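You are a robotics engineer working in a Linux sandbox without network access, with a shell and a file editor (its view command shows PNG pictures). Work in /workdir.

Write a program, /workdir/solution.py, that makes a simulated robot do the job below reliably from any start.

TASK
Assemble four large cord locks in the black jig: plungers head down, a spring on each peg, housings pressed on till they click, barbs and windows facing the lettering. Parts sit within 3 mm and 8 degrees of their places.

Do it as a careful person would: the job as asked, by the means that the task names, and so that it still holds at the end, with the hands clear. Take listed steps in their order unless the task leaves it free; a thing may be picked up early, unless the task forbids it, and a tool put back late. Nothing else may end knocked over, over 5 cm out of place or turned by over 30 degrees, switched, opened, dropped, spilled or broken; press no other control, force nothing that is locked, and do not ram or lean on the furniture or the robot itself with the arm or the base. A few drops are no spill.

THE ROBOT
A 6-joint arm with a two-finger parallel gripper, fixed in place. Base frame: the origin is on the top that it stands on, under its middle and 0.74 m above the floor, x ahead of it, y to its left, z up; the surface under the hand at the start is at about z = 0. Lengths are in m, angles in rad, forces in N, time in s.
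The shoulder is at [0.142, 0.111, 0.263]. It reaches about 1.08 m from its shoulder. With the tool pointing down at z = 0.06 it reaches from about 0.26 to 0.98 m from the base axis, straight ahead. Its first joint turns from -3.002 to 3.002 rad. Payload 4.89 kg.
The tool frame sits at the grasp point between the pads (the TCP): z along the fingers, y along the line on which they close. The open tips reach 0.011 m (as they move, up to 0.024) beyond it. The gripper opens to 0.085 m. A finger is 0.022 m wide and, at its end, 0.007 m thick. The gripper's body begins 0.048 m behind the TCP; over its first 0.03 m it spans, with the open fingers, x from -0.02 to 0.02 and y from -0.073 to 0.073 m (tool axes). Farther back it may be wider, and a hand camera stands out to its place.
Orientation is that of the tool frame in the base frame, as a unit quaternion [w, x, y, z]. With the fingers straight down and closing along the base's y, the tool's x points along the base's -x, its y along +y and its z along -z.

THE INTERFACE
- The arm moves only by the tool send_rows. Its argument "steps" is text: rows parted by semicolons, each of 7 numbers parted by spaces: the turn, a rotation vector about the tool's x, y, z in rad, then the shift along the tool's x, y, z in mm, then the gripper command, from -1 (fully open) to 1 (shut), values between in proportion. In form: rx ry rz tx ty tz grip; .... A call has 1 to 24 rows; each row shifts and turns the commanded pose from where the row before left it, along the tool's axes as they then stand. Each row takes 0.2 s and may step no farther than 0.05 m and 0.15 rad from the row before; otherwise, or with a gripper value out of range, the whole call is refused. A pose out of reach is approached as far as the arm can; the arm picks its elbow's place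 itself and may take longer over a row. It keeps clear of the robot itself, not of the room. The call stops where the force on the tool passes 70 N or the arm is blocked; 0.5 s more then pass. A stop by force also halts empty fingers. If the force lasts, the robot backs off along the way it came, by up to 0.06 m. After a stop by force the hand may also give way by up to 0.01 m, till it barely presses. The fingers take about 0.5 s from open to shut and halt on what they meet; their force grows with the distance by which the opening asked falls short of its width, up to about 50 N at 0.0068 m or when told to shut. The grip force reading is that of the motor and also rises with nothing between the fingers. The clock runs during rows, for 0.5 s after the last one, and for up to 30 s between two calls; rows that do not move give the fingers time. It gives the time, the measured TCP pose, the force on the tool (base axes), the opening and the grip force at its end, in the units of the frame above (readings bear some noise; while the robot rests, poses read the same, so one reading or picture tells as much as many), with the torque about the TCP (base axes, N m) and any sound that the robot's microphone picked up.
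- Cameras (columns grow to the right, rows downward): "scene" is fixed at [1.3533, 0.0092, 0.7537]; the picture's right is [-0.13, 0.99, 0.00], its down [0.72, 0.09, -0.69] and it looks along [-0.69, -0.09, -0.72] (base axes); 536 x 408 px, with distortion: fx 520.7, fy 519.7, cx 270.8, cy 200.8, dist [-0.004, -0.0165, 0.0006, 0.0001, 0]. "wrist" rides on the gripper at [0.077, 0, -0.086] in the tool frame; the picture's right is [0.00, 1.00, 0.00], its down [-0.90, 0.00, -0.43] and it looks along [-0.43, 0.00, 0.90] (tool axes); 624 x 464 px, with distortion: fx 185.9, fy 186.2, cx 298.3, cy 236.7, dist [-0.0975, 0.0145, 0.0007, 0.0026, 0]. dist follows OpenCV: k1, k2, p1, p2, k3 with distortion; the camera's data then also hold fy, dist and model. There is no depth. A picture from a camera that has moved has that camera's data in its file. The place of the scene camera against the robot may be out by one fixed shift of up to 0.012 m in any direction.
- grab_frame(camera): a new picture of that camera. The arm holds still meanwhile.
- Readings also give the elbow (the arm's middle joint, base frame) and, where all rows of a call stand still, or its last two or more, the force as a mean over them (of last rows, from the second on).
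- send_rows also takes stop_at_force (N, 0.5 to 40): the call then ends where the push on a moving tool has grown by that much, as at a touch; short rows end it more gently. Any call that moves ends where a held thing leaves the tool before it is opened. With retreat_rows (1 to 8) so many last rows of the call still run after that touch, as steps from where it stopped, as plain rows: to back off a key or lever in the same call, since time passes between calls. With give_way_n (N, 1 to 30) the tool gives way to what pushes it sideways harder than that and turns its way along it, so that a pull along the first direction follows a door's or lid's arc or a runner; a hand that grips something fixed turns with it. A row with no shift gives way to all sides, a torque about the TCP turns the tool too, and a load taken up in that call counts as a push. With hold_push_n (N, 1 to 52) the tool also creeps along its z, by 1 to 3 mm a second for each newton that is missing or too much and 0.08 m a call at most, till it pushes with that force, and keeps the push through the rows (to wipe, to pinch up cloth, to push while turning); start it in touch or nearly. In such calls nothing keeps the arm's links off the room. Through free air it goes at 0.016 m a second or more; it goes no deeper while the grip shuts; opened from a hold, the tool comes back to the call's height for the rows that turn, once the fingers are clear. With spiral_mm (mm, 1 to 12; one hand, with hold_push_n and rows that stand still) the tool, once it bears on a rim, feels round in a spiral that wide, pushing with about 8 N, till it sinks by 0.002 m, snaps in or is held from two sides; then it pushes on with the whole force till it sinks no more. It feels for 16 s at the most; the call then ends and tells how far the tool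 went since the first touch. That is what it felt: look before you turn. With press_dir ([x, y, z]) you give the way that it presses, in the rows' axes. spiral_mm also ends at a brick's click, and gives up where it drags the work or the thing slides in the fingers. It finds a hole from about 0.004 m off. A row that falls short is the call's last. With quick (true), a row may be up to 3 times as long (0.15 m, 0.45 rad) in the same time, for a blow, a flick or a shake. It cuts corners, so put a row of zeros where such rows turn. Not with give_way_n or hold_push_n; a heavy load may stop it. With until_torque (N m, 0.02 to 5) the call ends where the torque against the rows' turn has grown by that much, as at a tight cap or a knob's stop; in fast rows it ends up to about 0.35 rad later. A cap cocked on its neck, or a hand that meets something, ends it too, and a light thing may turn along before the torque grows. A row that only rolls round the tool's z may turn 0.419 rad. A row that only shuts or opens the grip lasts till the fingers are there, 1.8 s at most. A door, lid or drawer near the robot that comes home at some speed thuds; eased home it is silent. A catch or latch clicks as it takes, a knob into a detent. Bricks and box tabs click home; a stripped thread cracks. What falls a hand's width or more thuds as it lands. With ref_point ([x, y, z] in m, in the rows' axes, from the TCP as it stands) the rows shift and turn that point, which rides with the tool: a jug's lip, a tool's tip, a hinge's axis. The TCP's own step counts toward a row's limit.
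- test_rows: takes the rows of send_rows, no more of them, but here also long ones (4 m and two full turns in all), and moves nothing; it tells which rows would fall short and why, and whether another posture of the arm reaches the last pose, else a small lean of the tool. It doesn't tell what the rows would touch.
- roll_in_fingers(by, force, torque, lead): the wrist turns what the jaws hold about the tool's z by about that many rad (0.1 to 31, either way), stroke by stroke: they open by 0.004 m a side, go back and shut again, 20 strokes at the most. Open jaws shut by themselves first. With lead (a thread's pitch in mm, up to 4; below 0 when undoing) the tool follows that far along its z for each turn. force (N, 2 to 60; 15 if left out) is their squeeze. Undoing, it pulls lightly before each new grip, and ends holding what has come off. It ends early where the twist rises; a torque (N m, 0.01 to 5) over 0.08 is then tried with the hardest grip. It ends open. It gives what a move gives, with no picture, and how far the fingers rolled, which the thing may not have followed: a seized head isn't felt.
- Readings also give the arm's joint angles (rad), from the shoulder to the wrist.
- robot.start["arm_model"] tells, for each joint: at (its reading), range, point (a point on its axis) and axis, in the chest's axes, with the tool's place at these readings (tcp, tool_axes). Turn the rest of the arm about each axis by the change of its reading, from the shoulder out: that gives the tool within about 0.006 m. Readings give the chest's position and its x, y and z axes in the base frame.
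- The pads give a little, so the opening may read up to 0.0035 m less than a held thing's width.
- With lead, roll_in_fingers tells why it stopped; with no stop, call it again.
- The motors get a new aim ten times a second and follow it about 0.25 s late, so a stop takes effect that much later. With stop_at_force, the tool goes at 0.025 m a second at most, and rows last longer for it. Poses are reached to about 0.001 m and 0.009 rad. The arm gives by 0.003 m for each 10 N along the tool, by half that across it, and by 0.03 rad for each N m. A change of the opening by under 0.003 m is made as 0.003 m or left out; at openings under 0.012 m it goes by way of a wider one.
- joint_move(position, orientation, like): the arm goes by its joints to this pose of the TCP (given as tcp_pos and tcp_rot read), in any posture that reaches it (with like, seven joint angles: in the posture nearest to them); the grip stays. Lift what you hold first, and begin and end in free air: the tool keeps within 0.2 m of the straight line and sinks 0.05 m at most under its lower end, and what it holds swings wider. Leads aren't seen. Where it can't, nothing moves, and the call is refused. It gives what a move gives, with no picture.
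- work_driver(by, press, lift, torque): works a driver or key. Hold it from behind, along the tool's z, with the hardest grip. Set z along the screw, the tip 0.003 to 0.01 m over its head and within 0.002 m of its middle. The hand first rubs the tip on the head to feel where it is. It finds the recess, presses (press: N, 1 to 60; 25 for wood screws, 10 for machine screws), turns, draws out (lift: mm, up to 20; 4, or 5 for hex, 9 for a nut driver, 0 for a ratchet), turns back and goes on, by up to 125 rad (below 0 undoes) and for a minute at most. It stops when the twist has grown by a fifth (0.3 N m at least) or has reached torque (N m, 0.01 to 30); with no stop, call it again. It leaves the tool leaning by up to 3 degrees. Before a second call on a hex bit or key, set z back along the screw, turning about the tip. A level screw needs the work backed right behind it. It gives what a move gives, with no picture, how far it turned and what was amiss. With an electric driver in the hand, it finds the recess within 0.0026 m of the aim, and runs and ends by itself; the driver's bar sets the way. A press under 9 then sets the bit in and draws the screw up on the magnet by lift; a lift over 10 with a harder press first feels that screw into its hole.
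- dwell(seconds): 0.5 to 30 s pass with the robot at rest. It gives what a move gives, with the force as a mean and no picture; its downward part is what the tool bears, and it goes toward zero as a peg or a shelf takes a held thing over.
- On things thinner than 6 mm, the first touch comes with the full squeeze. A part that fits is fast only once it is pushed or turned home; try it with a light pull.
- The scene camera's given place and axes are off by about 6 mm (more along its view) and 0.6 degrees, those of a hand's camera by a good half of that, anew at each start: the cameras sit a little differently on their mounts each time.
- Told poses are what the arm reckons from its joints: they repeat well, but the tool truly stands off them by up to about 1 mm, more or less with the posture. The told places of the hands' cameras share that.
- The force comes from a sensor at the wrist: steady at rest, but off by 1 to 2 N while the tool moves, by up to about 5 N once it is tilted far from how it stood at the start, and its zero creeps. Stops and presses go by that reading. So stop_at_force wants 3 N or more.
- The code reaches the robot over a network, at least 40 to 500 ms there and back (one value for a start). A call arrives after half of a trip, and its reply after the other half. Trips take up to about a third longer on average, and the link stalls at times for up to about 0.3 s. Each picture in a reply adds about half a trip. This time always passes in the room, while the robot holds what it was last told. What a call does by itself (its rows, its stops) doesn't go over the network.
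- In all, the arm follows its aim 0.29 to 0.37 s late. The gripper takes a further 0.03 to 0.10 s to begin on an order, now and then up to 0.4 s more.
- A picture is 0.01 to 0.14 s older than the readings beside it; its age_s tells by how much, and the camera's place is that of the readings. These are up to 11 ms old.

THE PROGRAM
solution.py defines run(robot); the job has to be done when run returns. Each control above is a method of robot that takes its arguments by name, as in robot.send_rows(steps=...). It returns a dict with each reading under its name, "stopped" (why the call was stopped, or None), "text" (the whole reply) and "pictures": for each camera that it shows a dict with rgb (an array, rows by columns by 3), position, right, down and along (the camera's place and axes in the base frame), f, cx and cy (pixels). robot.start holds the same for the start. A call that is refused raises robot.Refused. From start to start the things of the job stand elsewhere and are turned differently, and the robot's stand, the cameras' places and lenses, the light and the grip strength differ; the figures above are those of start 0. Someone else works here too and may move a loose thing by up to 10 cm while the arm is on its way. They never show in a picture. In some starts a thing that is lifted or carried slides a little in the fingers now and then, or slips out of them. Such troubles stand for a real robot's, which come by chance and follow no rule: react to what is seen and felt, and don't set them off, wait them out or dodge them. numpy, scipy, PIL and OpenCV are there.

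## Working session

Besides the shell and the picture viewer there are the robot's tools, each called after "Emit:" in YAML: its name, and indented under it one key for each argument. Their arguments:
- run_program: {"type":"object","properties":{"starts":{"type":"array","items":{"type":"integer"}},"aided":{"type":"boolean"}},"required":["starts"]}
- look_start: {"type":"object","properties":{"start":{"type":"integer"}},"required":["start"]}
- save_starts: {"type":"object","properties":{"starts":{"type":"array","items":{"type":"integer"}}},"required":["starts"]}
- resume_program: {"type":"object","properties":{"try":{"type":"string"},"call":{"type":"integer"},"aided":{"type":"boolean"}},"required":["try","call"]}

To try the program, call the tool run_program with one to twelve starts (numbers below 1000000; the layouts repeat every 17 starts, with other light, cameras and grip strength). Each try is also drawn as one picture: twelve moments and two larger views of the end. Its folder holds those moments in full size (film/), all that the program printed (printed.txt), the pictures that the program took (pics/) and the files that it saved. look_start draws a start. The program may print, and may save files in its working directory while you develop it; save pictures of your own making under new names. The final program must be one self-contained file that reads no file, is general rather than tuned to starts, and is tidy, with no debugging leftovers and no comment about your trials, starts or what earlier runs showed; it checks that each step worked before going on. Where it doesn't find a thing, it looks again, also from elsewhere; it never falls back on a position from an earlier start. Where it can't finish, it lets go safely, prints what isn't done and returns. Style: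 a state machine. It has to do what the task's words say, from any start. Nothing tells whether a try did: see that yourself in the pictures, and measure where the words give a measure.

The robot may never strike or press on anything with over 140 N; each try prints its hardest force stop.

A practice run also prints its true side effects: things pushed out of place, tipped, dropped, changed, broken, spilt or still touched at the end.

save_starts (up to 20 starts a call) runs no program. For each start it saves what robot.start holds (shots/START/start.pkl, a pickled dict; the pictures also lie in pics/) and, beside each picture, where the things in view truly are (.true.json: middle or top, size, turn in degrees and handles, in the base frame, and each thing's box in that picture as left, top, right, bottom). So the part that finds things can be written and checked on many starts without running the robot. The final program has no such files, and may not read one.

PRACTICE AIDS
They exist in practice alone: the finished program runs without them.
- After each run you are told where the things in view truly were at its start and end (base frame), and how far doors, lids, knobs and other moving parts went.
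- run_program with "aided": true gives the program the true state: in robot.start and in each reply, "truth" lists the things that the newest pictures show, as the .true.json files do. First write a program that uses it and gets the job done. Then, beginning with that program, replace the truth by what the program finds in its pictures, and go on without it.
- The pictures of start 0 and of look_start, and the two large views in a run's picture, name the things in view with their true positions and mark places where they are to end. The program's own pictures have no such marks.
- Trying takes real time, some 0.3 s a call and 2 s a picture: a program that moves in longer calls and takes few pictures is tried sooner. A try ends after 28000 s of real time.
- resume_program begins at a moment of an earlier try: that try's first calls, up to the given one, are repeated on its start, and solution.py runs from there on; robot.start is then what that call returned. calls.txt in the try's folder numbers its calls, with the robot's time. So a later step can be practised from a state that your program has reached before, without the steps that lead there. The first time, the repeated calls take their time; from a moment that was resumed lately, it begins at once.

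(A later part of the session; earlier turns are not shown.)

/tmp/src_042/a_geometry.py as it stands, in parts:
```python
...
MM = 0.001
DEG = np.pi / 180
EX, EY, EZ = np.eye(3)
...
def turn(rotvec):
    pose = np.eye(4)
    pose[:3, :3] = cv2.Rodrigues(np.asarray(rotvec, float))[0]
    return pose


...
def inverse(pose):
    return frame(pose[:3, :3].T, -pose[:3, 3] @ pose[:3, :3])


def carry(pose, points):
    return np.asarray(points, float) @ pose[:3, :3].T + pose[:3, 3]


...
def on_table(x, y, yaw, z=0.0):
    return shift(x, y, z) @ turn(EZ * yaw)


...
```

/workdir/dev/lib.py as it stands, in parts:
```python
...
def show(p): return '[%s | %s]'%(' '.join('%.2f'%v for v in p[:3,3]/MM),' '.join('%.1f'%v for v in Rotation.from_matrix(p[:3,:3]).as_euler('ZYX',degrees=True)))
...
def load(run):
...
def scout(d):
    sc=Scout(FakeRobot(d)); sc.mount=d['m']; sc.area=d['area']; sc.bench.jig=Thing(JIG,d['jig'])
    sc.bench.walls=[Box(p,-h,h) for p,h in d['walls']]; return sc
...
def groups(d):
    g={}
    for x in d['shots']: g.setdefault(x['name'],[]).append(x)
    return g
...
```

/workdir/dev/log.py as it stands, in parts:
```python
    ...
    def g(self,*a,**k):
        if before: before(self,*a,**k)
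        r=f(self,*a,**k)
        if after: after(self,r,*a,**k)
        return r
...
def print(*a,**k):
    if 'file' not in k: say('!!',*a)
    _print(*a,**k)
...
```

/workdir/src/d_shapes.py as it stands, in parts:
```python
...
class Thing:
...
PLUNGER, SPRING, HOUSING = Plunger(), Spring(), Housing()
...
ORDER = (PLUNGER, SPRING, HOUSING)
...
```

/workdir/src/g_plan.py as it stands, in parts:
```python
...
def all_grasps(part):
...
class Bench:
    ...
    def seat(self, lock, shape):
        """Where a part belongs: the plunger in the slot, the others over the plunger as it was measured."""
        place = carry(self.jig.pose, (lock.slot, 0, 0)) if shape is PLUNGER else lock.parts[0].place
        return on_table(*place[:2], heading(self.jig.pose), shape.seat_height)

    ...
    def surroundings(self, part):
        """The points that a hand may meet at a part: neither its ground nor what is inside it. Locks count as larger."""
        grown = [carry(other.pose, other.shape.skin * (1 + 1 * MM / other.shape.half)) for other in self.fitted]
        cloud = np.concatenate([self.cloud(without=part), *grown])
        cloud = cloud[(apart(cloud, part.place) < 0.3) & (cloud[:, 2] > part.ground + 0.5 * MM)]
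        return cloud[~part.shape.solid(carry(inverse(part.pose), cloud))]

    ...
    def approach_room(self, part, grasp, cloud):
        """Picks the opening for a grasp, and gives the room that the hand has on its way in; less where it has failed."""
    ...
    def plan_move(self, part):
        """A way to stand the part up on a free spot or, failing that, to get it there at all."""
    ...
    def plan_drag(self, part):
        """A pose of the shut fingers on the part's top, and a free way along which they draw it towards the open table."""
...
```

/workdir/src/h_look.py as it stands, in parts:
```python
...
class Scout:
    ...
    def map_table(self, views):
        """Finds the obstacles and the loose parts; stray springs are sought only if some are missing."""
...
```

```bash
cd /workdir && cat > /tmp/a.py <<'E'
exec(open('dev/lib.py').read())
d=load('044_start113'); g=groups(d); sc=scout(d); b=sc.bench
for l,k in zip(b.locks,(2,2,2,1)):
    for s in ORDER[:k]: l.parts.append(Thing(s,b.seat(l,s)))
sc.map_table([x['view'] for x in g['survey194']])
b.loose=[p for p in b.loose if p.shape is HOUSING and p.merit>.7]
b.bulk_map=(b.bulk_map[0],b.bulk_map[1])
pickle.dump((dict(jig=b.jig.pose,racks=[(r.shape.name,r.pose) for r in b.racks],loose=[p.pose for p in b.loose],clutter=b.clutter,spots=b.spots,bulk=(b.bulk_map[0].pose,b.bulk_map[1]),walls=d['walls'],start=d['start'],area=d['area'])),open('/tmp/b113.pkl','wb'))
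p=Thing(SPRING,on_table(.5139,.3874,45.1*DEG,.0242)@turn(EY*np.pi/2),ground=.022); b.loose.append(p)
print('in jig',carry(inverse(b.jig.pose),p.place)/MM)
loc=carry(inverse(b.jig.pose),b.clutter); m=(np.abs(loc[:,0])<.13)&(np.abs(loc[:,1])<.04)&(loc[:,2]>.02); print('clutter on jig',m.sum(),loc[m][:10]/MM)
cloud=b.surroundings(p); R=[]
for gr in all_grasps(p):
    R.append((b.approach_room(p,gr,cloud)/MM,gr))
R.sort(key=lambda r:-r[0])
for r,gr in R[:8]: print('%.2f'%r,gr.width,gr.opening,show(gr.held),gr.away)
t=time.time(); print(b.plan_move(p),time.time()-t); t=time.time(); print(b.plan_drag(p),time.time()-t)
E
python /tmp/a.py
```

```text
in jig [65.74 -5.47 24.2 ]
clutter on jig 0 []
-1.50 0.018000000000000002 0.030000000000000002 [-8.00 0.00 22.83 | -90.0 -90.0 0.0] [-0.13  0.13  0.98]
-1.50 0.018000000000000002 0.030000000000000002 [-9.20 0.00 22.83 | -90.0 -90.0 0.0] [-0.14  0.14  0.98]
-1.50 0.018000000000000002 0.030000000000000002 [-10.00 0.00 22.83 | -90.0 -90.0 0.0] [-0.16  0.16  0.98]
-1.50 0.018000000000000002 0.030000000000000002 [8.00 0.00 22.83 | 90.0 -90.0 0.0] [-0.13  0.13  0.98]
-1.50 0.018000000000000002 0.030000000000000002 [9.20 0.00 22.83 | 90.0 -90.0 0.0] [-0.14  0.14  0.98]
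-1.50 0.018000000000000002 0.030000000000000002 [10.00 0.00 22.83 | 90.0 -90.0 0.0] [-0.16  0.16  0.98]
-1.61 0.018000000000000002 0.030000000000000002 [-10.00 0.00 22.53 | -90.0 -90.0 0.0] [-0.16  0.16  0.98]
-1.61 0.018000000000000002 0.030000000000000002 [10.00 0.00 22.53 | 90.0 -90.0 0.0] [-0.16  0.16  0.98]
None 11.94897723197937
None 1.591120719909668<sys>:0: UserWarning: Gimbal lock detected. Setting third angle to zero since it is not possible to uniquely determine all angles.
```

```bash
cd /workdir && wc -l src/*.py && cat /tmp/a.py
```

```text
   123 src/a_geometry.py
   212 src/b_arm.py
   215 src/c_view.py
   372 src/d_shapes.py
   119 src/e_fit.py
   253 src/f_scene.py
   112 src/f_springs.py
   331 src/g_plan.py
   267 src/h_look.py
   184 src/i_hands.py
   272 src/j_job.py
  2460 total
exec(open('dev/lib.py').read())
d=load('044_start113'); g=groups(d); sc=scout(d); b=sc.bench
for l,k in zip(b.locks,(2,2,2,1)):
    for s in ORDER[:k]: l.parts.append(Thing(s,b.seat(l,s)))
sc.map_table([x['view'] for x in g['survey194']])
b.loose=[p for p in b.loose if p.shape is HOUSING and p.merit>.7]
b.bulk_map=(b.bulk_map[0],b.bulk_map[1])
pickle.dump((dict(jig=b.jig.pose,racks=[(r.shape.name,r.pose) for r in b.racks],loose=[p.pose for p in b.loose],clutter=b.clutter,spots=b.spots,bulk=(b.bulk_map[0].pose,b.bulk_map[1]),walls=d['walls'],start=d['start'],area=d['area'])),open('/tmp/b113.pkl','wb'))
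p=Thing(SPRING,on_table(.5139,.3874,45.1*DEG,.0242)@turn(EY*np.pi/2),ground=.022); b.loose.append(p)
print('in jig',carry(inverse(b.jig.pose),p.place)/MM)
loc=carry(inverse(b.jig.pose),b.clutter); m=(np.abs(loc[:,0])<.13)&(np.abs(loc[:,1])<.04)&(loc[:,2]>.02); print('clutter on jig',m.sum(),loc[m][:10]/MM)
cloud=b.surroundings(p); R=[]
for gr in all_grasps(p):
    R.append((b.approach_room(p,gr,cloud)/MM,gr))
R.sort(key=lambda r:-r[0])
for r,gr in R[:8]: print('%.2f'%r,gr.width,gr.opening,show(gr.held),gr.away)
t=time.time(); print(b.plan_move(p),time.time()-t); t=time.time(); print(b.plan_drag(p),time.time()-t)
```

```bash
cd /workdir && cat src/g_plan.py
```

```text
# ---------------------------------------------------------------- planning among the things

TRAVEL_HEIGHT = 0.065
STEEPEST_TOOL = 62 * DEG
DRAG_LENGTH = 0.045


@dataclass
class Grasp:
    """A way to hold a part: its pose in the tool frame, and from where the hand comes."""
    held: np.ndarray
    width: float
    away: np.ndarray
    cost: float
    opening: float = 0.0

    def tool(self, part_pose):
        return part_pose @ inverse(self.held)


def grasp_at(part, grip, side, pitch, across, depth):
    """The grip's point lies so far across the pads and so far behind their tips. None if that is too near their edge."""
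    closing = side * part.pose[:3, :3] @ grip.axis
    down = unit(closing * closing[2] - EZ)
    tool = (frame(np.c_[np.cross(closing, down), closing, down], carry(part.pose, grip.point))
            @ turn(EY * pitch) @ shift(-across, 0, depth - tip_reach(grip.width)))
    held = inverse(tool) @ part.pose
    stagger = np.abs(held[:3, :3] @ grip.stagger)
    margin = min(depth - stagger[2], 11 * MM - abs(across) - stagger[0])
    if margin < grip.margin:
        return None
    cost = grip.cost + 2.0 * grip.margin / margin + 0.02 * abs(across) / MM + 0.5 * slant(-tool[:3, 2])
    return Grasp(held, grip.width, unit(-down - grip.slope * across / (11 * MM) * tool[:3, 0]), cost)


def straight_grasps(part):
    """The grasps from straight above by which an upright part goes into the jig."""
    grip = part.shape.grips[0]
    return [grasp_at(part, grip, side, 0.0, 0.0, grip.depths[0]) for side in (1, -1)]


def all_grasps(part):
    grasps = []
    for grip, side in product(part.shape.grips, (1, -1)):
        if abs(part.pose[2, :3] @ grip.axis) > 0.8:
            continue
        for pitch in np.array([0, 12, 25, 35, 45, 55, -12, -25, -35, -45, -55]) * DEG:
            for across, depth in product(np.array([0, 3, 5, 6.5, 8, 9.2, 10, -3, -5, -6.5, -8, -9.2, -10]) * MM, grip.depths):
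                grasp = grasp_at(part, grip, side, pitch, across, depth)
                if grasp and stands_clear(grasp.tool(part.pose), grip.width, part.ground + 0.35 * MM):
                    grasps.append(grasp)
    return grasps


def stands_clear(tool, opening, height):
    return slant(-tool[:3, 2]) < STEEPEST_TOOL and underside(tool, opening) > height


def set_down_options(part, rests):
    """Cost, grasp and index of the rest, for the grasps that can set the part down in one of these attitudes."""
    options = []
    for grasp, (index, rest) in product(all_grasps(part), enumerate(rests)):
        tool = grasp.tool(rest)
        if stands_clear(tool, grasp.width, -1.3 * MM) and stands_clear(tool, grasp.width + 12 * MM, -1.3 * MM):
            drop = max(0.0, 0.5 - underside(tool, grasp.width) / MM)
            options.append((grasp.cost + 0.25 * drop + 0.5 * slant(-tool[:3, 2]), grasp, index))
    return sorted(options, key=lambda option: option[0])


def onward_grasps(part):
    """The grasps by which a part that rests so is best taken next."""
    if part.upright:
        return straight_grasps(part)
    options = set_down_options(part, part.shape.upright()) or set_down_options(part, part.shape.flat())
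    return [grasp for _, grasp, _ in options[:2]]


def for_any_twin(part, planner):
    """Plans for one twin of the part's pose after the other; the part keeps the first for which there is a plan."""
    pose = part.pose
    for twin in part.shape.twins:
        part.pose = pose @ twin
        plan = planner()
        if plan:
            return plan
    part.pose = pose
    return None


class Bench:
    """What is known to stand on the table, and the room that it leaves the arm."""

    def __init__(self, linkage):
        self.linkage = linkage
        self.jig = None
        self.locks = [Lock(slot) for slot in SLOTS]
        self.racks, self.loose, self.walls, self.failed_picks, self.bumps = [], [], [], [], []
        self.clutter = self.spots = self.used_spots = np.zeros((0, 3))
        self.bulk_map = None

    def bulk_distance(self, points):
        """How far these points lie from the nearest bulky thing."""
        plan, distances = self.bulk_map
        return sample(distances, plan.cells(points))

    @property
    def blocks(self):
        return [self.jig, *self.racks] if self.jig else []

    @property
    def fitted(self):
        return [part for lock in self.locks for part in lock.parts]

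    @property
    def checked(self):
        return [part for lock in self.locks if lock.clicked or not lock.doubtful for part in lock.parts]

    @property
    def spring_rack(self):
        return next((rack for rack in self.racks if rack.shape is SPRING_RACK), None)

    def pins(self):
        """The poses of springs on the rack's pins."""
        rack = self.spring_rack
        return [rack.pose @ on_table(x, 0, np.pi / 2, SPRING_RACK.size[2] + SPRING.half[2]) for x in PINS] if rack else []

    def on_pin(self, spring):
        return any(apart(spring.place, pin[:3, 3]) < 3 * MM for pin in self.pins())

    def seat(self, lock, shape):
        """Where a part belongs: the plunger in the slot, the others over the plunger as it was measured."""
        place = carry(self.jig.pose, (lock.slot, 0, 0)) if shape is PLUNGER else lock.parts[0].place
        return on_table(*place[:2], heading(self.jig.pose), shape.seat_height)

    def lies_on(self, lock, part):
        """Whether a loose part reaches into the space above a lock's slot."""
        space = Box(self.jig.pose @ shift(lock.slot), (-0.026, -0.017, 0.023), (0.026, 0.017, 0.08))
        return space.distance(part.points()).min() < 0

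    def boxes(self):
        return [box for block in self.blocks for box in block.boxes()]

    def floor(self, plan):
        """The height of the surface in each cell."""
        heights = np.zeros(plan.shape)
        for block in self.blocks:
            heights[block.boxes()[0].distance(plan.at(1 * MM)) < 0] = block.shape.size[2]
        return heights

    def floors_near(self, point, margin):
        """The heights of the surfaces that something near this point may rest on."""
        near = [block for block in self.blocks if block.boxes()[0].distance(np.r_[point[:2], 5 * MM]) < margin]
        return [0.0] + [floor for block in near for floor in block.shape.floors]

    def ground_under(self, part):
        lowest = part.points()[:, 2].min()
        return max([0.0] + [floor for floor in self.floors_near(part.place, 2 * MM) if floor < lowest + 2 * MM])

    def open_table(self, plan, margin):
        """The cells around the jig and in the arm's range that keep this margin from bulky things."""
        return np.all([self.bulk_distance(plan.points) > margin + 5 * MM, np.linalg.norm(plan.points, axis=-1) > 0.27,
                       apart(plan.points, self.jig.place) < 0.42, *(wall.distance(plan.points) > 0 for wall in self.walls)], 0)

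    def cloud(self, without=None):
        things = [thing for thing in self.blocks + self.loose + self.fitted if thing is not without]
        return np.concatenate([self.clutter, *(thing.points() for thing in things)])

    def surroundings(self, part):
        """The points that a hand may meet at a part: neither its ground nor what is inside it. Locks count as larger."""
        grown = [carry(other.pose, other.shape.skin * (1 + 1 * MM / other.shape.half)) for other in self.fitted]
        cloud = np.concatenate([self.cloud(without=part), *grown])
        cloud = cloud[(apart(cloud, part.place) < 0.3) & (cloud[:, 2] > part.ground + 0.5 * MM)]
        return cloud[~part.shape.solid(carry(inverse(part.pose), cloud))]

    def room(self, tool, opening, cloud):
        """The hand's least distance from the things, up to 30 mm; below zero where the arm cannot stand so."""
        if not self.linkage.reaches(tool) or any(apart(tool[:3, 3], bump) < 0.03 and tool[2, 3] < bump[2] + 0.025 for bump in self.bumps):
            return -1.0
        boxes, corners = hand_bulk(opening)
        centres, radii = self.linkage.spheres(tool)
        room = min(30 * MM, (centres[:, 2] - radii).min() - 0.035)
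        for wall in self.walls:
            room = min(room, wall.distance(carry(tool, corners)).min() - 6 * MM, (wall.distance(centres) - radii).min() - 0.015)
        cloud = cloud[cloud[:, 2] > underside(tool, opening) - room]
        tall = cloud[cloud[:, 2] > 0.06]
        if len(tall):
            room = min(room, (np.linalg.norm(tall - centres[:, None], axis=-1) - radii[:, None]).min() - 0.01)
        local = (cloud - tool[:3, 3]) @ tool[:3, :3]
        local = local[((local > corners.min(0) - room) & (local < corners.max(0) + room)).all(1)]
        return min([room] + [box.distance(local).min() for box in boxes if len(local)])

    def route(self, start, goal, opening, overhang):
        """Waypoints up, across and down, as low as the things on the way allow; None if there is no such way."""
        cloud = self.cloud()
        for level in TRAVEL_HEIGHT + overhang + np.array([0, 0.02, 0.05, 0.09, 0.15, 0.24]):
            ends = [raised(pose, max(0.0, level - underside(pose, opening))) for pose in (start, goal)]
            if all(underside(pose, opening) > TRAVEL_HEIGHT + overhang - 5 * MM
                   and self.room(pose, opening, cloud + EZ * overhang) > 8 * MM for pose in self.linkage.path(*ends)):
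                return [*ends, goal]
        return None

    def viewpoint(self, target, eye, yaw, lowest):
        """A tool pose that shows the target from as near to the eye as can be, the camera turned towards yaw."""
        cloud, sight = self.cloud(), eye - target
        steps = lattice((-0.6,) * 3, (0.6,) * 3, 0.15).reshape(-1, 3)
        along = steps @ unit(sight)
        strays = np.hypot(np.linalg.norm(steps - np.outer(along, unit(sight)), axis=1), np.where(along > 0, 0.5, 2) * along)
        stances = list(product(np.arange(-150, 181, 30) * DEG, np.array([0, 12, 25, 38, -12, -25, -38]) * DEG))
        axes = np.array([(tool_pose((0, 0, 0), yaw + swing, tilt) @ CAMERA_IN_TOOL)[:3, :3] for swing, tilt in stances])
        eyes = eye + steps * np.linalg.norm(sight)
        x, y, z = np.einsum("ei,sij->jes", target - eyes, axes)
        shown = (np.abs(x) < 1.05 * z) & (y > -0.8 * z) & (y < 0.02 * z)
        costs = strays[:, None] + [0.06 * abs(swing) + 0.12 * abs(tilt) for swing, tilt in stances]
        for e, s in np.argwhere(shown)[np.argsort(costs[shown])]:
            tool = frame(axes[s], eyes[e]) @ inverse(CAMERA_IN_TOOL)
            if (underside(tool, FULL_OPENING) > lowest and self.linkage.reaches(raised(tool, 0.06))
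                    and self.room(tool, FULL_OPENING, cloud) > 14 * MM):
                return tool
        return None

    def approach_room(self, part, grasp, cloud):
        """Picks the opening for a grasp, and gives the room that the hand has on its way in; less where it has failed."""
        tool = grasp.tool(part.pose)
        if not self.linkage.reaches(raised(tool, 0.08)):
            return -1.0
        rooms = {}
        closed = self.room(tool, grasp.width, cloud)
        if min(self.room(tool @ shift(slip), grasp.width, part.points()) for slip in (-1.5 * MM, 1.5 * MM)) < -0.8 * MM:
            return -1.0
        for opening in grasp.width + np.array([12, 8, 5.5]) * MM:
            if closed > -3 * MM and underside(tool, opening) > part.ground + 0.3 * MM:
                poses = [nudge(tool, np.r_[grasp.away * back, 0, 0, 0]) for back in (0, 0.012, 0.035)]
                rooms[opening] = min(closed, *(self.room(pose, opening, cloud) for pose in poses),
                                     1 * MM + self.room(tool, opening, part.points()))
        grasp.opening = max(rooms, key=rooms.get, default=0.0)
        failures = sum(np.linalg.norm((tool - failed)[:3, 3]) < 7 * MM
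                       and np.abs((tool * failed)[:3, 1:3].sum(0)).min() > np.cos(14 * DEG) for failed in self.failed_picks)
        return rooms.get(grasp.opening, -1.0) - 2.5 * MM * failures

    def best_transfer(self, part, options, destination, least_room):
        """Of the options (cost, grasp, way to rest), the cheapest for which there is room at both ends."""
        cloud = self.surroundings(part)
        best, least, refused = None, np.inf, 0
        for cost, grasp, rest in sorted(options, key=lambda option: option[0])[:1200]:
            if cost >= least or refused > 12:
                break
            room = self.approach_room(part, grasp, cloud)
            cost += 0.5 * max(0.0, 4 - room / MM)
            if room > least_room and cost < least:
                target = destination(grasp, rest)
                if target is None:
                    refused += 1
                else:
                    best, least = (grasp, target), cost
        return best

    def free_place(self, part, grasp, rest, onward=()):
        """Where the held part can be set down in this attitude, with space all around it and for the onward grasps."""
        cloud = self.cloud(without=part)
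        distances = cKDTree(cloud[:, :2]).query(self.spots[:, :2])[0]
        uses = (apart(self.spots[:, None], self.used_spots) < 0.015).sum(1)
        costs = (apart(self.spots, part.place) + 0.5 * apart(self.spots, self.jig.place) + 0.02 * uses
                 + 8 * np.maximum(0.07 - distances, 0) + 2.5 * np.maximum(0.2 - self.bulk_distance(self.spots), 0))
        roll = self.linkage.roll(grasp.tool(part.pose))

        def roomy(grasp, target):
            return all(self.room(raised(grasp.tool(target), height), grasp.width + 12 * MM, cloud) > 10 * MM
                       for height in (0, 0.04, 0.09))

        spots = self.spots[np.argsort(costs)]
        for spot in [*spots[:12], *spots[12:200:10]]:
            targets = [on_table(*spot[:2], yaw) @ rest for yaw in np.arange(0, 360, 20) * DEG]
            for target in sorted(targets, key=lambda pose: abs(self.linkage.roll(grasp.tool(pose)) - roll / 2)):
                if roomy(grasp, target) and (not onward or any(roomy(later, target) for later in onward)):
                    return target
        return None

    def plan_set_down(self, part, rests, least_room):
        """A grasp and a free place that bring the part into one of these attitudes."""
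        onward = [onward_grasps(Thing(part.shape, rest)) for rest in rests]
        return self.best_transfer(part, set_down_options(part, rests),
                                  lambda grasp, index: self.free_place(part, grasp, rests[index], onward[index]), least_room)

    def plan_move(self, part):
        """A way to stand the part up on a free spot or, failing that, to get it there at all."""
        shape = part.shape
        for rests, least_room in ((shape.upright(), 1.5), (shape.flat(), 1.5), (shape.flat(), -1), (shape.overturned(), -1)):
            plan = rests and for_any_twin(part, lambda: self.plan_set_down(part, rests, least_room * MM))
            if plan:
                return plan
        return None

    def plan_drag(self, part):
        """A pose of the shut fingers on the part's top, and a free way along which they draw it towards the open table."""
        cloud, skin = self.surroundings(part), part.points()
        things, top = cKDTree(cloud[:, :2]), skin[skin[:, 2] > skin[:, 2].max() - 1 * MM].mean(0)

        def clearance(way):
            return min([things.query((skin + way)[:, :2])[0].min()] + [wall.distance(skin + way).min() for wall in self.walls])

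        least = min(clearance(0.0) - 1 * MM, 3 * MM)
        yaws = heading(self.jig.pose) + np.arange(0, 360, 15) * DEG
        ways = [DRAG_LENGTH * turn(EZ * yaw)[:3, 0] for yaw in yaws]
        ways = [way for way in ways if all(clearance(way * share) > least for share in np.arange(1, 10) / 9)]
        ways.sort(key=lambda way: apart(self.spots, part.place + way).min(initial=1.0) - min(clearance(way), 0.025))
        for way, tilt, yaw in product(ways[:5], np.array([0, 20, -20, 35, -35, 50, -50]) * DEG, yaws):
            tool = shift(*top) @ tool_pose((0, 0, 0), yaw, tilt) @ shift(-11 * MM * np.sign(tilt), 0, -tip_reach(0))
            if all(self.room(shift(*step) @ tool, 0.0, cloud) > 1.5 * MM
                   for step in (0 * way, way / 2, way, EZ * 0.04, way + EZ * 0.04, EZ * 0.08)):
                return tool, way
        return None

    def plan_fitting(self, part, seat):
        """A grasp and a pose that bring an upright part to its seat."""
        cloud = self.cloud(without=part)
        seats = [seat @ seat_turn for seat_turn in part.shape.seat_turns]

        def seat_with_room(grasp, seat):
            tool = grasp.tool(seat)
            roomy = all(self.room(raised(tool, height), opening, cloud) > 0.4 * MM
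                        for height, opening in ((0, grasp.width), (0, grasp.opening), (0.05, grasp.opening)))
            return seat if roomy else None

        def planner():
            options = [(grasp.cost + 0.02 * abs(self.linkage.roll(grasp.tool(seat))), grasp, seat)
                       for grasp, seat in product(straight_grasps(part), seats)]
            return part.upright and self.best_transfer(part, options, seat_with_room, 1.5 * MM)

        return part.upright and for_any_twin(part, planner)
```

```bash
cd /workdir && cat src/d_shapes.py | sed -n 1,260p
```

```text
# ---------------------------------------------------------------- shapes of the things

def lattice(low, high, pitch):
    """Points that fill a box evenly, its faces included."""
    axes = [np.linspace(a, b, int(np.ceil((b - a) / pitch - 1e-6)) + 1) for a, b in zip(low, high)]
    return np.stack(np.meshgrid(*axes, indexing="ij"), -1)


def thinned(points, count):
    return points[np.random.default_rng(0).permutation(len(points))[:count]]


@dataclass
class Grip:
    """Two opposite places for the pads, in the part's own axes, and how deep and near to a pad's edge they may lie.

    Where the pads meet a rounded part askew, they touch it by the stagger to either side of the point.
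    If they take it by their edges, they come in and leave at a slope, from the side on which they overhang.
    """
    axis: np.ndarray
    width: float
    point: np.ndarray
    depths: np.ndarray
    margin: float
    cost: float
    stagger: np.ndarray
    slope: float


def grip(axis, width, point, depths, margin, cost=0.0, stagger=(0, 0, 0), slope=0.0):
    return Grip(axis, width * MM, np.array(point) * MM, np.array(depths) * MM, margin * MM, cost, np.array(stagger) * MM, slope)


@dataclass
class Mark:
    """A feature that tells a part's sides apart: it makes the bright points lighter than the dark ones."""
    bright: np.ndarray
    dark: np.ndarray
    shows_from: Callable
    threshold: float
    scale: float


class Shape:
    """A solid known by points on its sharp edges, each with the normals of the two faces that meet there."""
    channel = "white"
    contrast = 0.12

    def __init__(self):
        self.rim = np.zeros((0, 3, 3))

    def add_edge(self, start, end, first, second, spacing):
        count = max(1, round(np.linalg.norm(end - start) / spacing))
        points = start + (np.arange(count) + 0.5)[:, None] / count * (end - start)
        normals = np.broadcast_to([first, second], (count, 2, 3))
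        self.rim = np.concatenate([self.rim, np.concatenate([points[:, None], normals], 1)])

    def add_prism(self, corners, low, high, axis, spacing, caps=(True, True)):
        """The edges of a polygon drawn out along an axis; seen against the axis, the solid lies to its left."""
        ahead = np.roll(corners, -1, 0)
        normals = unit(np.cross(ahead - corners, axis))
        for a, b, normal, before in zip(corners, ahead, normals, np.roll(normals, 1, 0)):
            for wanted, level, sign in zip(caps, (low, high), (-1, 1)):
                if wanted:
                    self.add_edge(a + level * axis, b + level * axis, normal, sign * axis, spacing)
            self.add_edge(a + low * axis, a + high * axis, normal, before, spacing)

    def solid(self, points):
        return np.zeros(points.shape[:-1], bool)

    def outline(self, eye):
        """The edge points where the surface turns away from the eye, and the outward direction across the view."""
        points, first, second = self.rim.transpose(1, 0, 2)
        sight = unit(points - eye)
        a, b = (first * sight).sum(1), (second * sight).sum(1)
        turning = a * b < 0
        points, sight = points[turning], sight[turning]
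        outward = unit(np.abs(b[turning, None]) * first[turning] + np.abs(a[turning, None]) * second[turning])
        steps = np.arange(1.0, 30.0, 1.5)[:, None, None] * MM
        visible = ~self.solid(points + 0.4 * MM * outward - steps * sight).any(0)
        return points[visible], outward[visible]


class Part(Shape):
    """A part of a lock. Its origin is its middle, x runs along it, z points up as it is assembled.

    Marks tell its flips apart, while its twins are poses that make no difference. Looks are sets of directions
    to see it from. It is lowered from entry above its seat, at the offsets of search, till it stops within seat_play.
    """
    marks = ()
    twins = seat_turns = [np.eye(4)]

    def sample_volume(self):
        """Points on its surface (skin), well inside it (core) and just outside it (shell)."""
        grid = lattice(-self.half - 5 * MM, self.half + 5 * MM, 0.5 * MM)
        inside = self.solid(grid)
        depth, height = ndimage.distance_transform_edt(inside) / 2, ndimage.distance_transform_edt(~inside) / 2
        self.spans = [(-self.half, self.half)]
        self.skin = thinned(grid[inside & (depth < 0.6)], 900)
        self.core = thinned(grid[depth >= 1.4], 48)
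        self.shell = thinned(grid[(height > 2) & (height < 4)], 64)

    def upright(self):
        return [shift(0, 0, self.half[2])]

    def flat(self):
        return [shift(0, 0, self.half[1]) @ turn(EX * side * np.pi / 2) for side in (1, -1)]

    def overturned(self):
        return []

    def rests(self):
        """All poses in which it stays on a level top."""
        return self.upright() + self.flat() + self.overturned()

    def resting_height(self, axes):
        return -(self.skin @ axes[2]).min()

    def covers(self, eye, points):
        """Which lines of sight through these points meet the part."""
        reach = np.linalg.norm(self.half)
        sight = unit(points - eye)
        nearest = points - (points * sight).sum(-1, keepdims=True) * sight
        return self.solid(nearest + np.arange(-reach, reach, 1.5 * MM)[:, None, None] * sight).any(0)


class Plunger(Part):
    """The head is on -z, the barb on -y."""
    name = "plunger"
    half = np.array([15.8, 3.1, 10.75]) * MM
    HALF_PROFILE = [(0, -10.75), (7.5, -10.5), (13.8, -9.75), (15.3, -8.55), (15.8, -5.75), (15.8, 6.25), (14.6, 9.05),
                    (11.8, 10.75), (4.0, 10.75), (2.9, 9.45), (2.9, 2.55), (1.45, 2.55), (0.75, 13.85)]
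    grips = [grip(EY, 6.5, (0, 0, 6.75), [3.5], 2.5),
             *(grip(EY, 6.5, (x, 0, 6.75), [3.5], 3, cost=0.4) for x in (-9, 9)),
             *(grip(EX, 31.6, (0, 0, z), [2, 3, 4.5], 1.75, cost=0.6) for z in (2, 4.5)),
             *(grip(EZ, 21.5, (x, 0, 0.1), [2, 3, 4.5], 2, cost=0.9) for x in (-8, 8))]
    flips = [np.eye(4), turn(EZ * np.pi)]
    looks = [[(0, -42), (0, 0), (0, 42)], [(25, 0), (0, 0)], [(-25, 0), (12, 0)]]
    seat_height, entry, seat_play, seat_force = 26.75 * MM, 10 * MM, 1.4 * MM, 12
    search = [(0, 0), (1.2, 0), (-1.2, 0), (0, 0.9), (0, -0.9), (2.6, 0), (-2.6, 0), (0, 1.8), (0, -1.8)]

    def __init__(self):
        super().__init__()
        right = np.array(self.HALF_PROFILE)
        profile = np.r_[right, right[:0:-1] * (-1, 1)]
        angles = -np.arange(12) * np.pi / 6
        holes = [(x, 3.75) + 4.05 * np.c_[np.cos(angles), np.sin(angles)] for x in (-9, 9)]
        for loop in (profile, *holes):
            self.add_prism(np.insert(loop, 1, 0, 1) * MM, -3.0 * MM, 3.0 * MM, -EY, 1.3 * MM)
        x, _, z = self.rim[:, 0].T
        self.rim = self.rim[(np.abs(x) > 2 * MM) | (z < 0)]
        self.face = np.zeros((300, 340), np.uint8)
        cv2.fillPoly(self.face, [np.round((loop + (17, 15)) * 10).astype(np.int32) for loop in (profile, *holes)], 1)
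        self.sample_volume()
        barb = lattice((-0.7, -4.1, 0), (0.7, -3.7, 0), 0.35).reshape(-1, 3) * MM
        self.marks = [Mark(barb, np.r_[barb - EX * 2.9 * MM, barb + EX * 2.9 * MM],
                           lambda to_eye: abs(to_eye[1]) < 0.07, threshold=0.15, scale=0.4)]

    def solid(self, points):
        column = np.clip(points[..., 0] / MM * 10 + 170, 0, 339).astype(int)
        row = np.clip(points[..., 2] / MM * 10 + 150, 0, 299).astype(int)
        peg = (np.abs(points[..., 0]) < 2 * MM) & (points[..., 2] > 2.55 * MM)
        return (self.face[row, column] > 0) & (np.abs(points[..., 1]) < np.where(peg, 1.0 * MM, 3.0 * MM))


class Housing(Part):
    """A pebble with its mouth on -z and its window on -y."""
    name = "housing"
    half = np.array([21.4, 7.1, 13.85]) * MM
    SQUARENESS = (2.55, 4.5)
    HOLES, HOLE_RADIUS = (-9 * MM, 9 * MM), 4.55 * MM
    grips = [grip(EY, 13.7, (0, 0, 0), [6, 4], 4), grip(EX, 43.2, (0, 0, 0), [3, 3.5, 4.5, 6], 2.9),
             grip(EZ, 27.8, (0, 0, 0), [3, 4.5, 6], 2.9, cost=0.3)]
    flips = [np.eye(4), turn(EZ * np.pi), turn(EX * np.pi), turn(EY * np.pi)]
    looks = [[(0, -42), (0, 0), (0, 42)], [(0, 52), (0, -52)]]
    seat_height, entry, seat_play, seat_force = 38 * MM, 27 * MM, 5 * MM, 4
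    search = [(0, 0), (2.5, 0), (-2.5, 0), (0, 1.3), (0, -1.3), (5, 0), (-5, 0)]

    def __init__(self):
        super().__init__()
        for angle in np.arange(16) * np.pi / 8:
            radial = np.array([np.cos(angle), 0, np.sin(angle)])
            for x in self.HOLES:
                for side in (1, -1):
                    point = self.on_face(*(EX * x + self.HOLE_RADIUS * radial)[::2], side)
                    self.rim = np.concatenate([self.rim, [[point, side * EY, -radial]]])
        self.sample_volume()
        for angle in np.array([18, -18, 36, -36]) * DEG:
            axis = turn(EY * angle)[:3, 0]
            touch = self.support(axis) / MM
            self.grips = self.grips + [grip(axis, 2 * touch @ axis, (0, 0, 0), [4.5, 6], 2.9, 1.0, touch - (touch @ axis) * axis)]
        z = np.linspace(-7.5, -4, 8) * MM
        window = Mark(np.r_[self.on_face(-3 * MM, z, -1), self.on_face(3 * MM, z, -1)], self.on_face(0.0, z, -1),
                      lambda to_eye: to_eye[1] < -0.45 and abs(to_eye[0]) < 0.5, threshold=0.25, scale=0.3)
        mouth = Mark(self.on_rim(5.2, -5.2), self.on_rim(1, -1), lambda to_eye: to_eye[2] < -0.88, threshold=0.2, scale=0.4)
        lips = [Mark(self.on_rim(4.4 * side), self.on_rim(6 * side, 2.3 * side),
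                     lambda to_eye, side=side: -0.88 < to_eye[2] < -0.4 and side * to_eye[1] > 0, threshold=0.12, scale=0.2)
                for side in (1, -1)]
        self.marks = [window, mouth, *lips]

    def overturned(self):
        return [shift(0, 0, self.half[2]) @ turn(EX * np.pi)]

    def on_rim(self, *levels):
        """Points along the side with the mouth, so many millimetres off the middle plane."""
        p, q = self.SQUARENESS
        x, y = np.array(list(product([-11, -9, -7, -5, -3, 3, 5, 7, 9, 11], levels))).T * MM
        z = ((1 - np.abs(y / self.half[1]) ** q) ** (p / q) - np.abs(x / self.half[0]) ** p) ** (1 / p)
        return np.c_[x, y, -z * self.half[2]]

    def on_face(self, x, z, side):
        p, q = self.SQUARENESS
        radius = (np.abs(x / self.half[0]) ** p + np.abs(z / self.half[2]) ** p) ** (1 / p)
        return np.stack(np.broadcast_arrays(x, side * self.half[1] * (1 - radius ** q) ** (1 / q), z), -1)

    def solid(self, points):
        p, q = self.SQUARENESS
        x, y, z = np.moveaxis(np.abs(points / self.half).astype(np.float32), -1, 0)
        bored = np.hypot(np.abs(points[..., 0]) - self.HOLES[1], points[..., 2]) < self.HOLE_RADIUS
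        return ((x ** p + z ** p) ** (q / p) + y ** q < 1) & ~bored

    def support(self, directions):
        """The points of the pebble that lie farthest in these directions."""
        p, q = (n / (n - 1) for n in self.SQUARENESS)
        x, y, z = np.moveaxis(np.abs(directions * self.half) + 1e-12, -1, 0)
        flat = (x ** p + z ** p) ** (1 / p)
        whole = (flat ** q + y ** q) ** (1 / q)
        scale = (flat / whole) ** (q - 1)
        point = np.stack([scale * (x / flat) ** (p - 1), (y / whole) ** (q - 1), scale * (z / flat) ** (p - 1)], -1)
        return point * self.half * np.sign(directions)

    def outline(self, eye):
        across = unit(np.cross(eye, np.eye(3)[np.argmin(np.abs(eye))]))
        angles = np.arange(192)[:, None] * np.pi / 96
        outward = np.cos(angles) * across + np.sin(angles) * unit(np.cross(eye, across))
        for _ in range(3):
            points = self.support(outward)
            sight = unit(points - eye)
            outward = unit(outward - (outward * sight).sum(1, keepdims=True) * sight)
        run = np.cumsum(np.linalg.norm(points - np.roll(points, 1, 0), axis=1))
        even = np.unique(np.searchsorted(run, np.linspace(0, run[-1], 72, endpoint=False)))
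        rim, face, wall = self.rim.transpose(1, 0, 2)
        sight = unit(rim - eye)
        a, b = (face * sight).sum(1), (wall * sight).sum(1)
        near = (a < -0.35) & (b > 0.05)
        into_hole = unit(b[near, None] * face[near] - a[near, None] * wall[near])
        return np.r_[points[even], rim[near]], np.r_[outward[even], into_hole]


class Spring(Part):
    name = "spring"
    half = np.array([2.2, 2.2, 9.0]) * MM
    grips = [grip(EY, 4.3, (0, 0, 5), [4, 2, 1.2], 1.1), grip(EY, 4.3, (0, 0, 7), [2, 1.2], 1.1, cost=0.5),
             grip(EY, 4.3, (0, 0, 4), [0.6], 0.6, cost=0.3), grip(EZ, 18, (0, 0, 0), [1.5, 1.2], 0.9, cost=1.5, slope=0.25)]
    twins = [turn(EZ * yaw * DEG) for yaw in (0, 90, 45, 135)] + [turn(EY * np.pi)]
    seat_turns = [turn(EZ * yaw * DEG) for yaw in (0, 180, 90, 270)]
    looks = [[(0, -27), (0, 0), (0, 27)], [(27, 0), (-27, 0)]]
    seat_height, entry, seat_play, seat_force = 38.5 * MM, 15 * MM, 5 * MM, 4
    search = [(0, 0), (1.3, 0), (-1.3, 0), (0, 1.2), (0, -1.2), (2.6, 0), (-2.6, 0),
              (1.3, 1.2), (1.3, -1.2), (-1.3, 1.2), (-1.3, -1.2), (3.9, 0), (-3.9, 0)]
```

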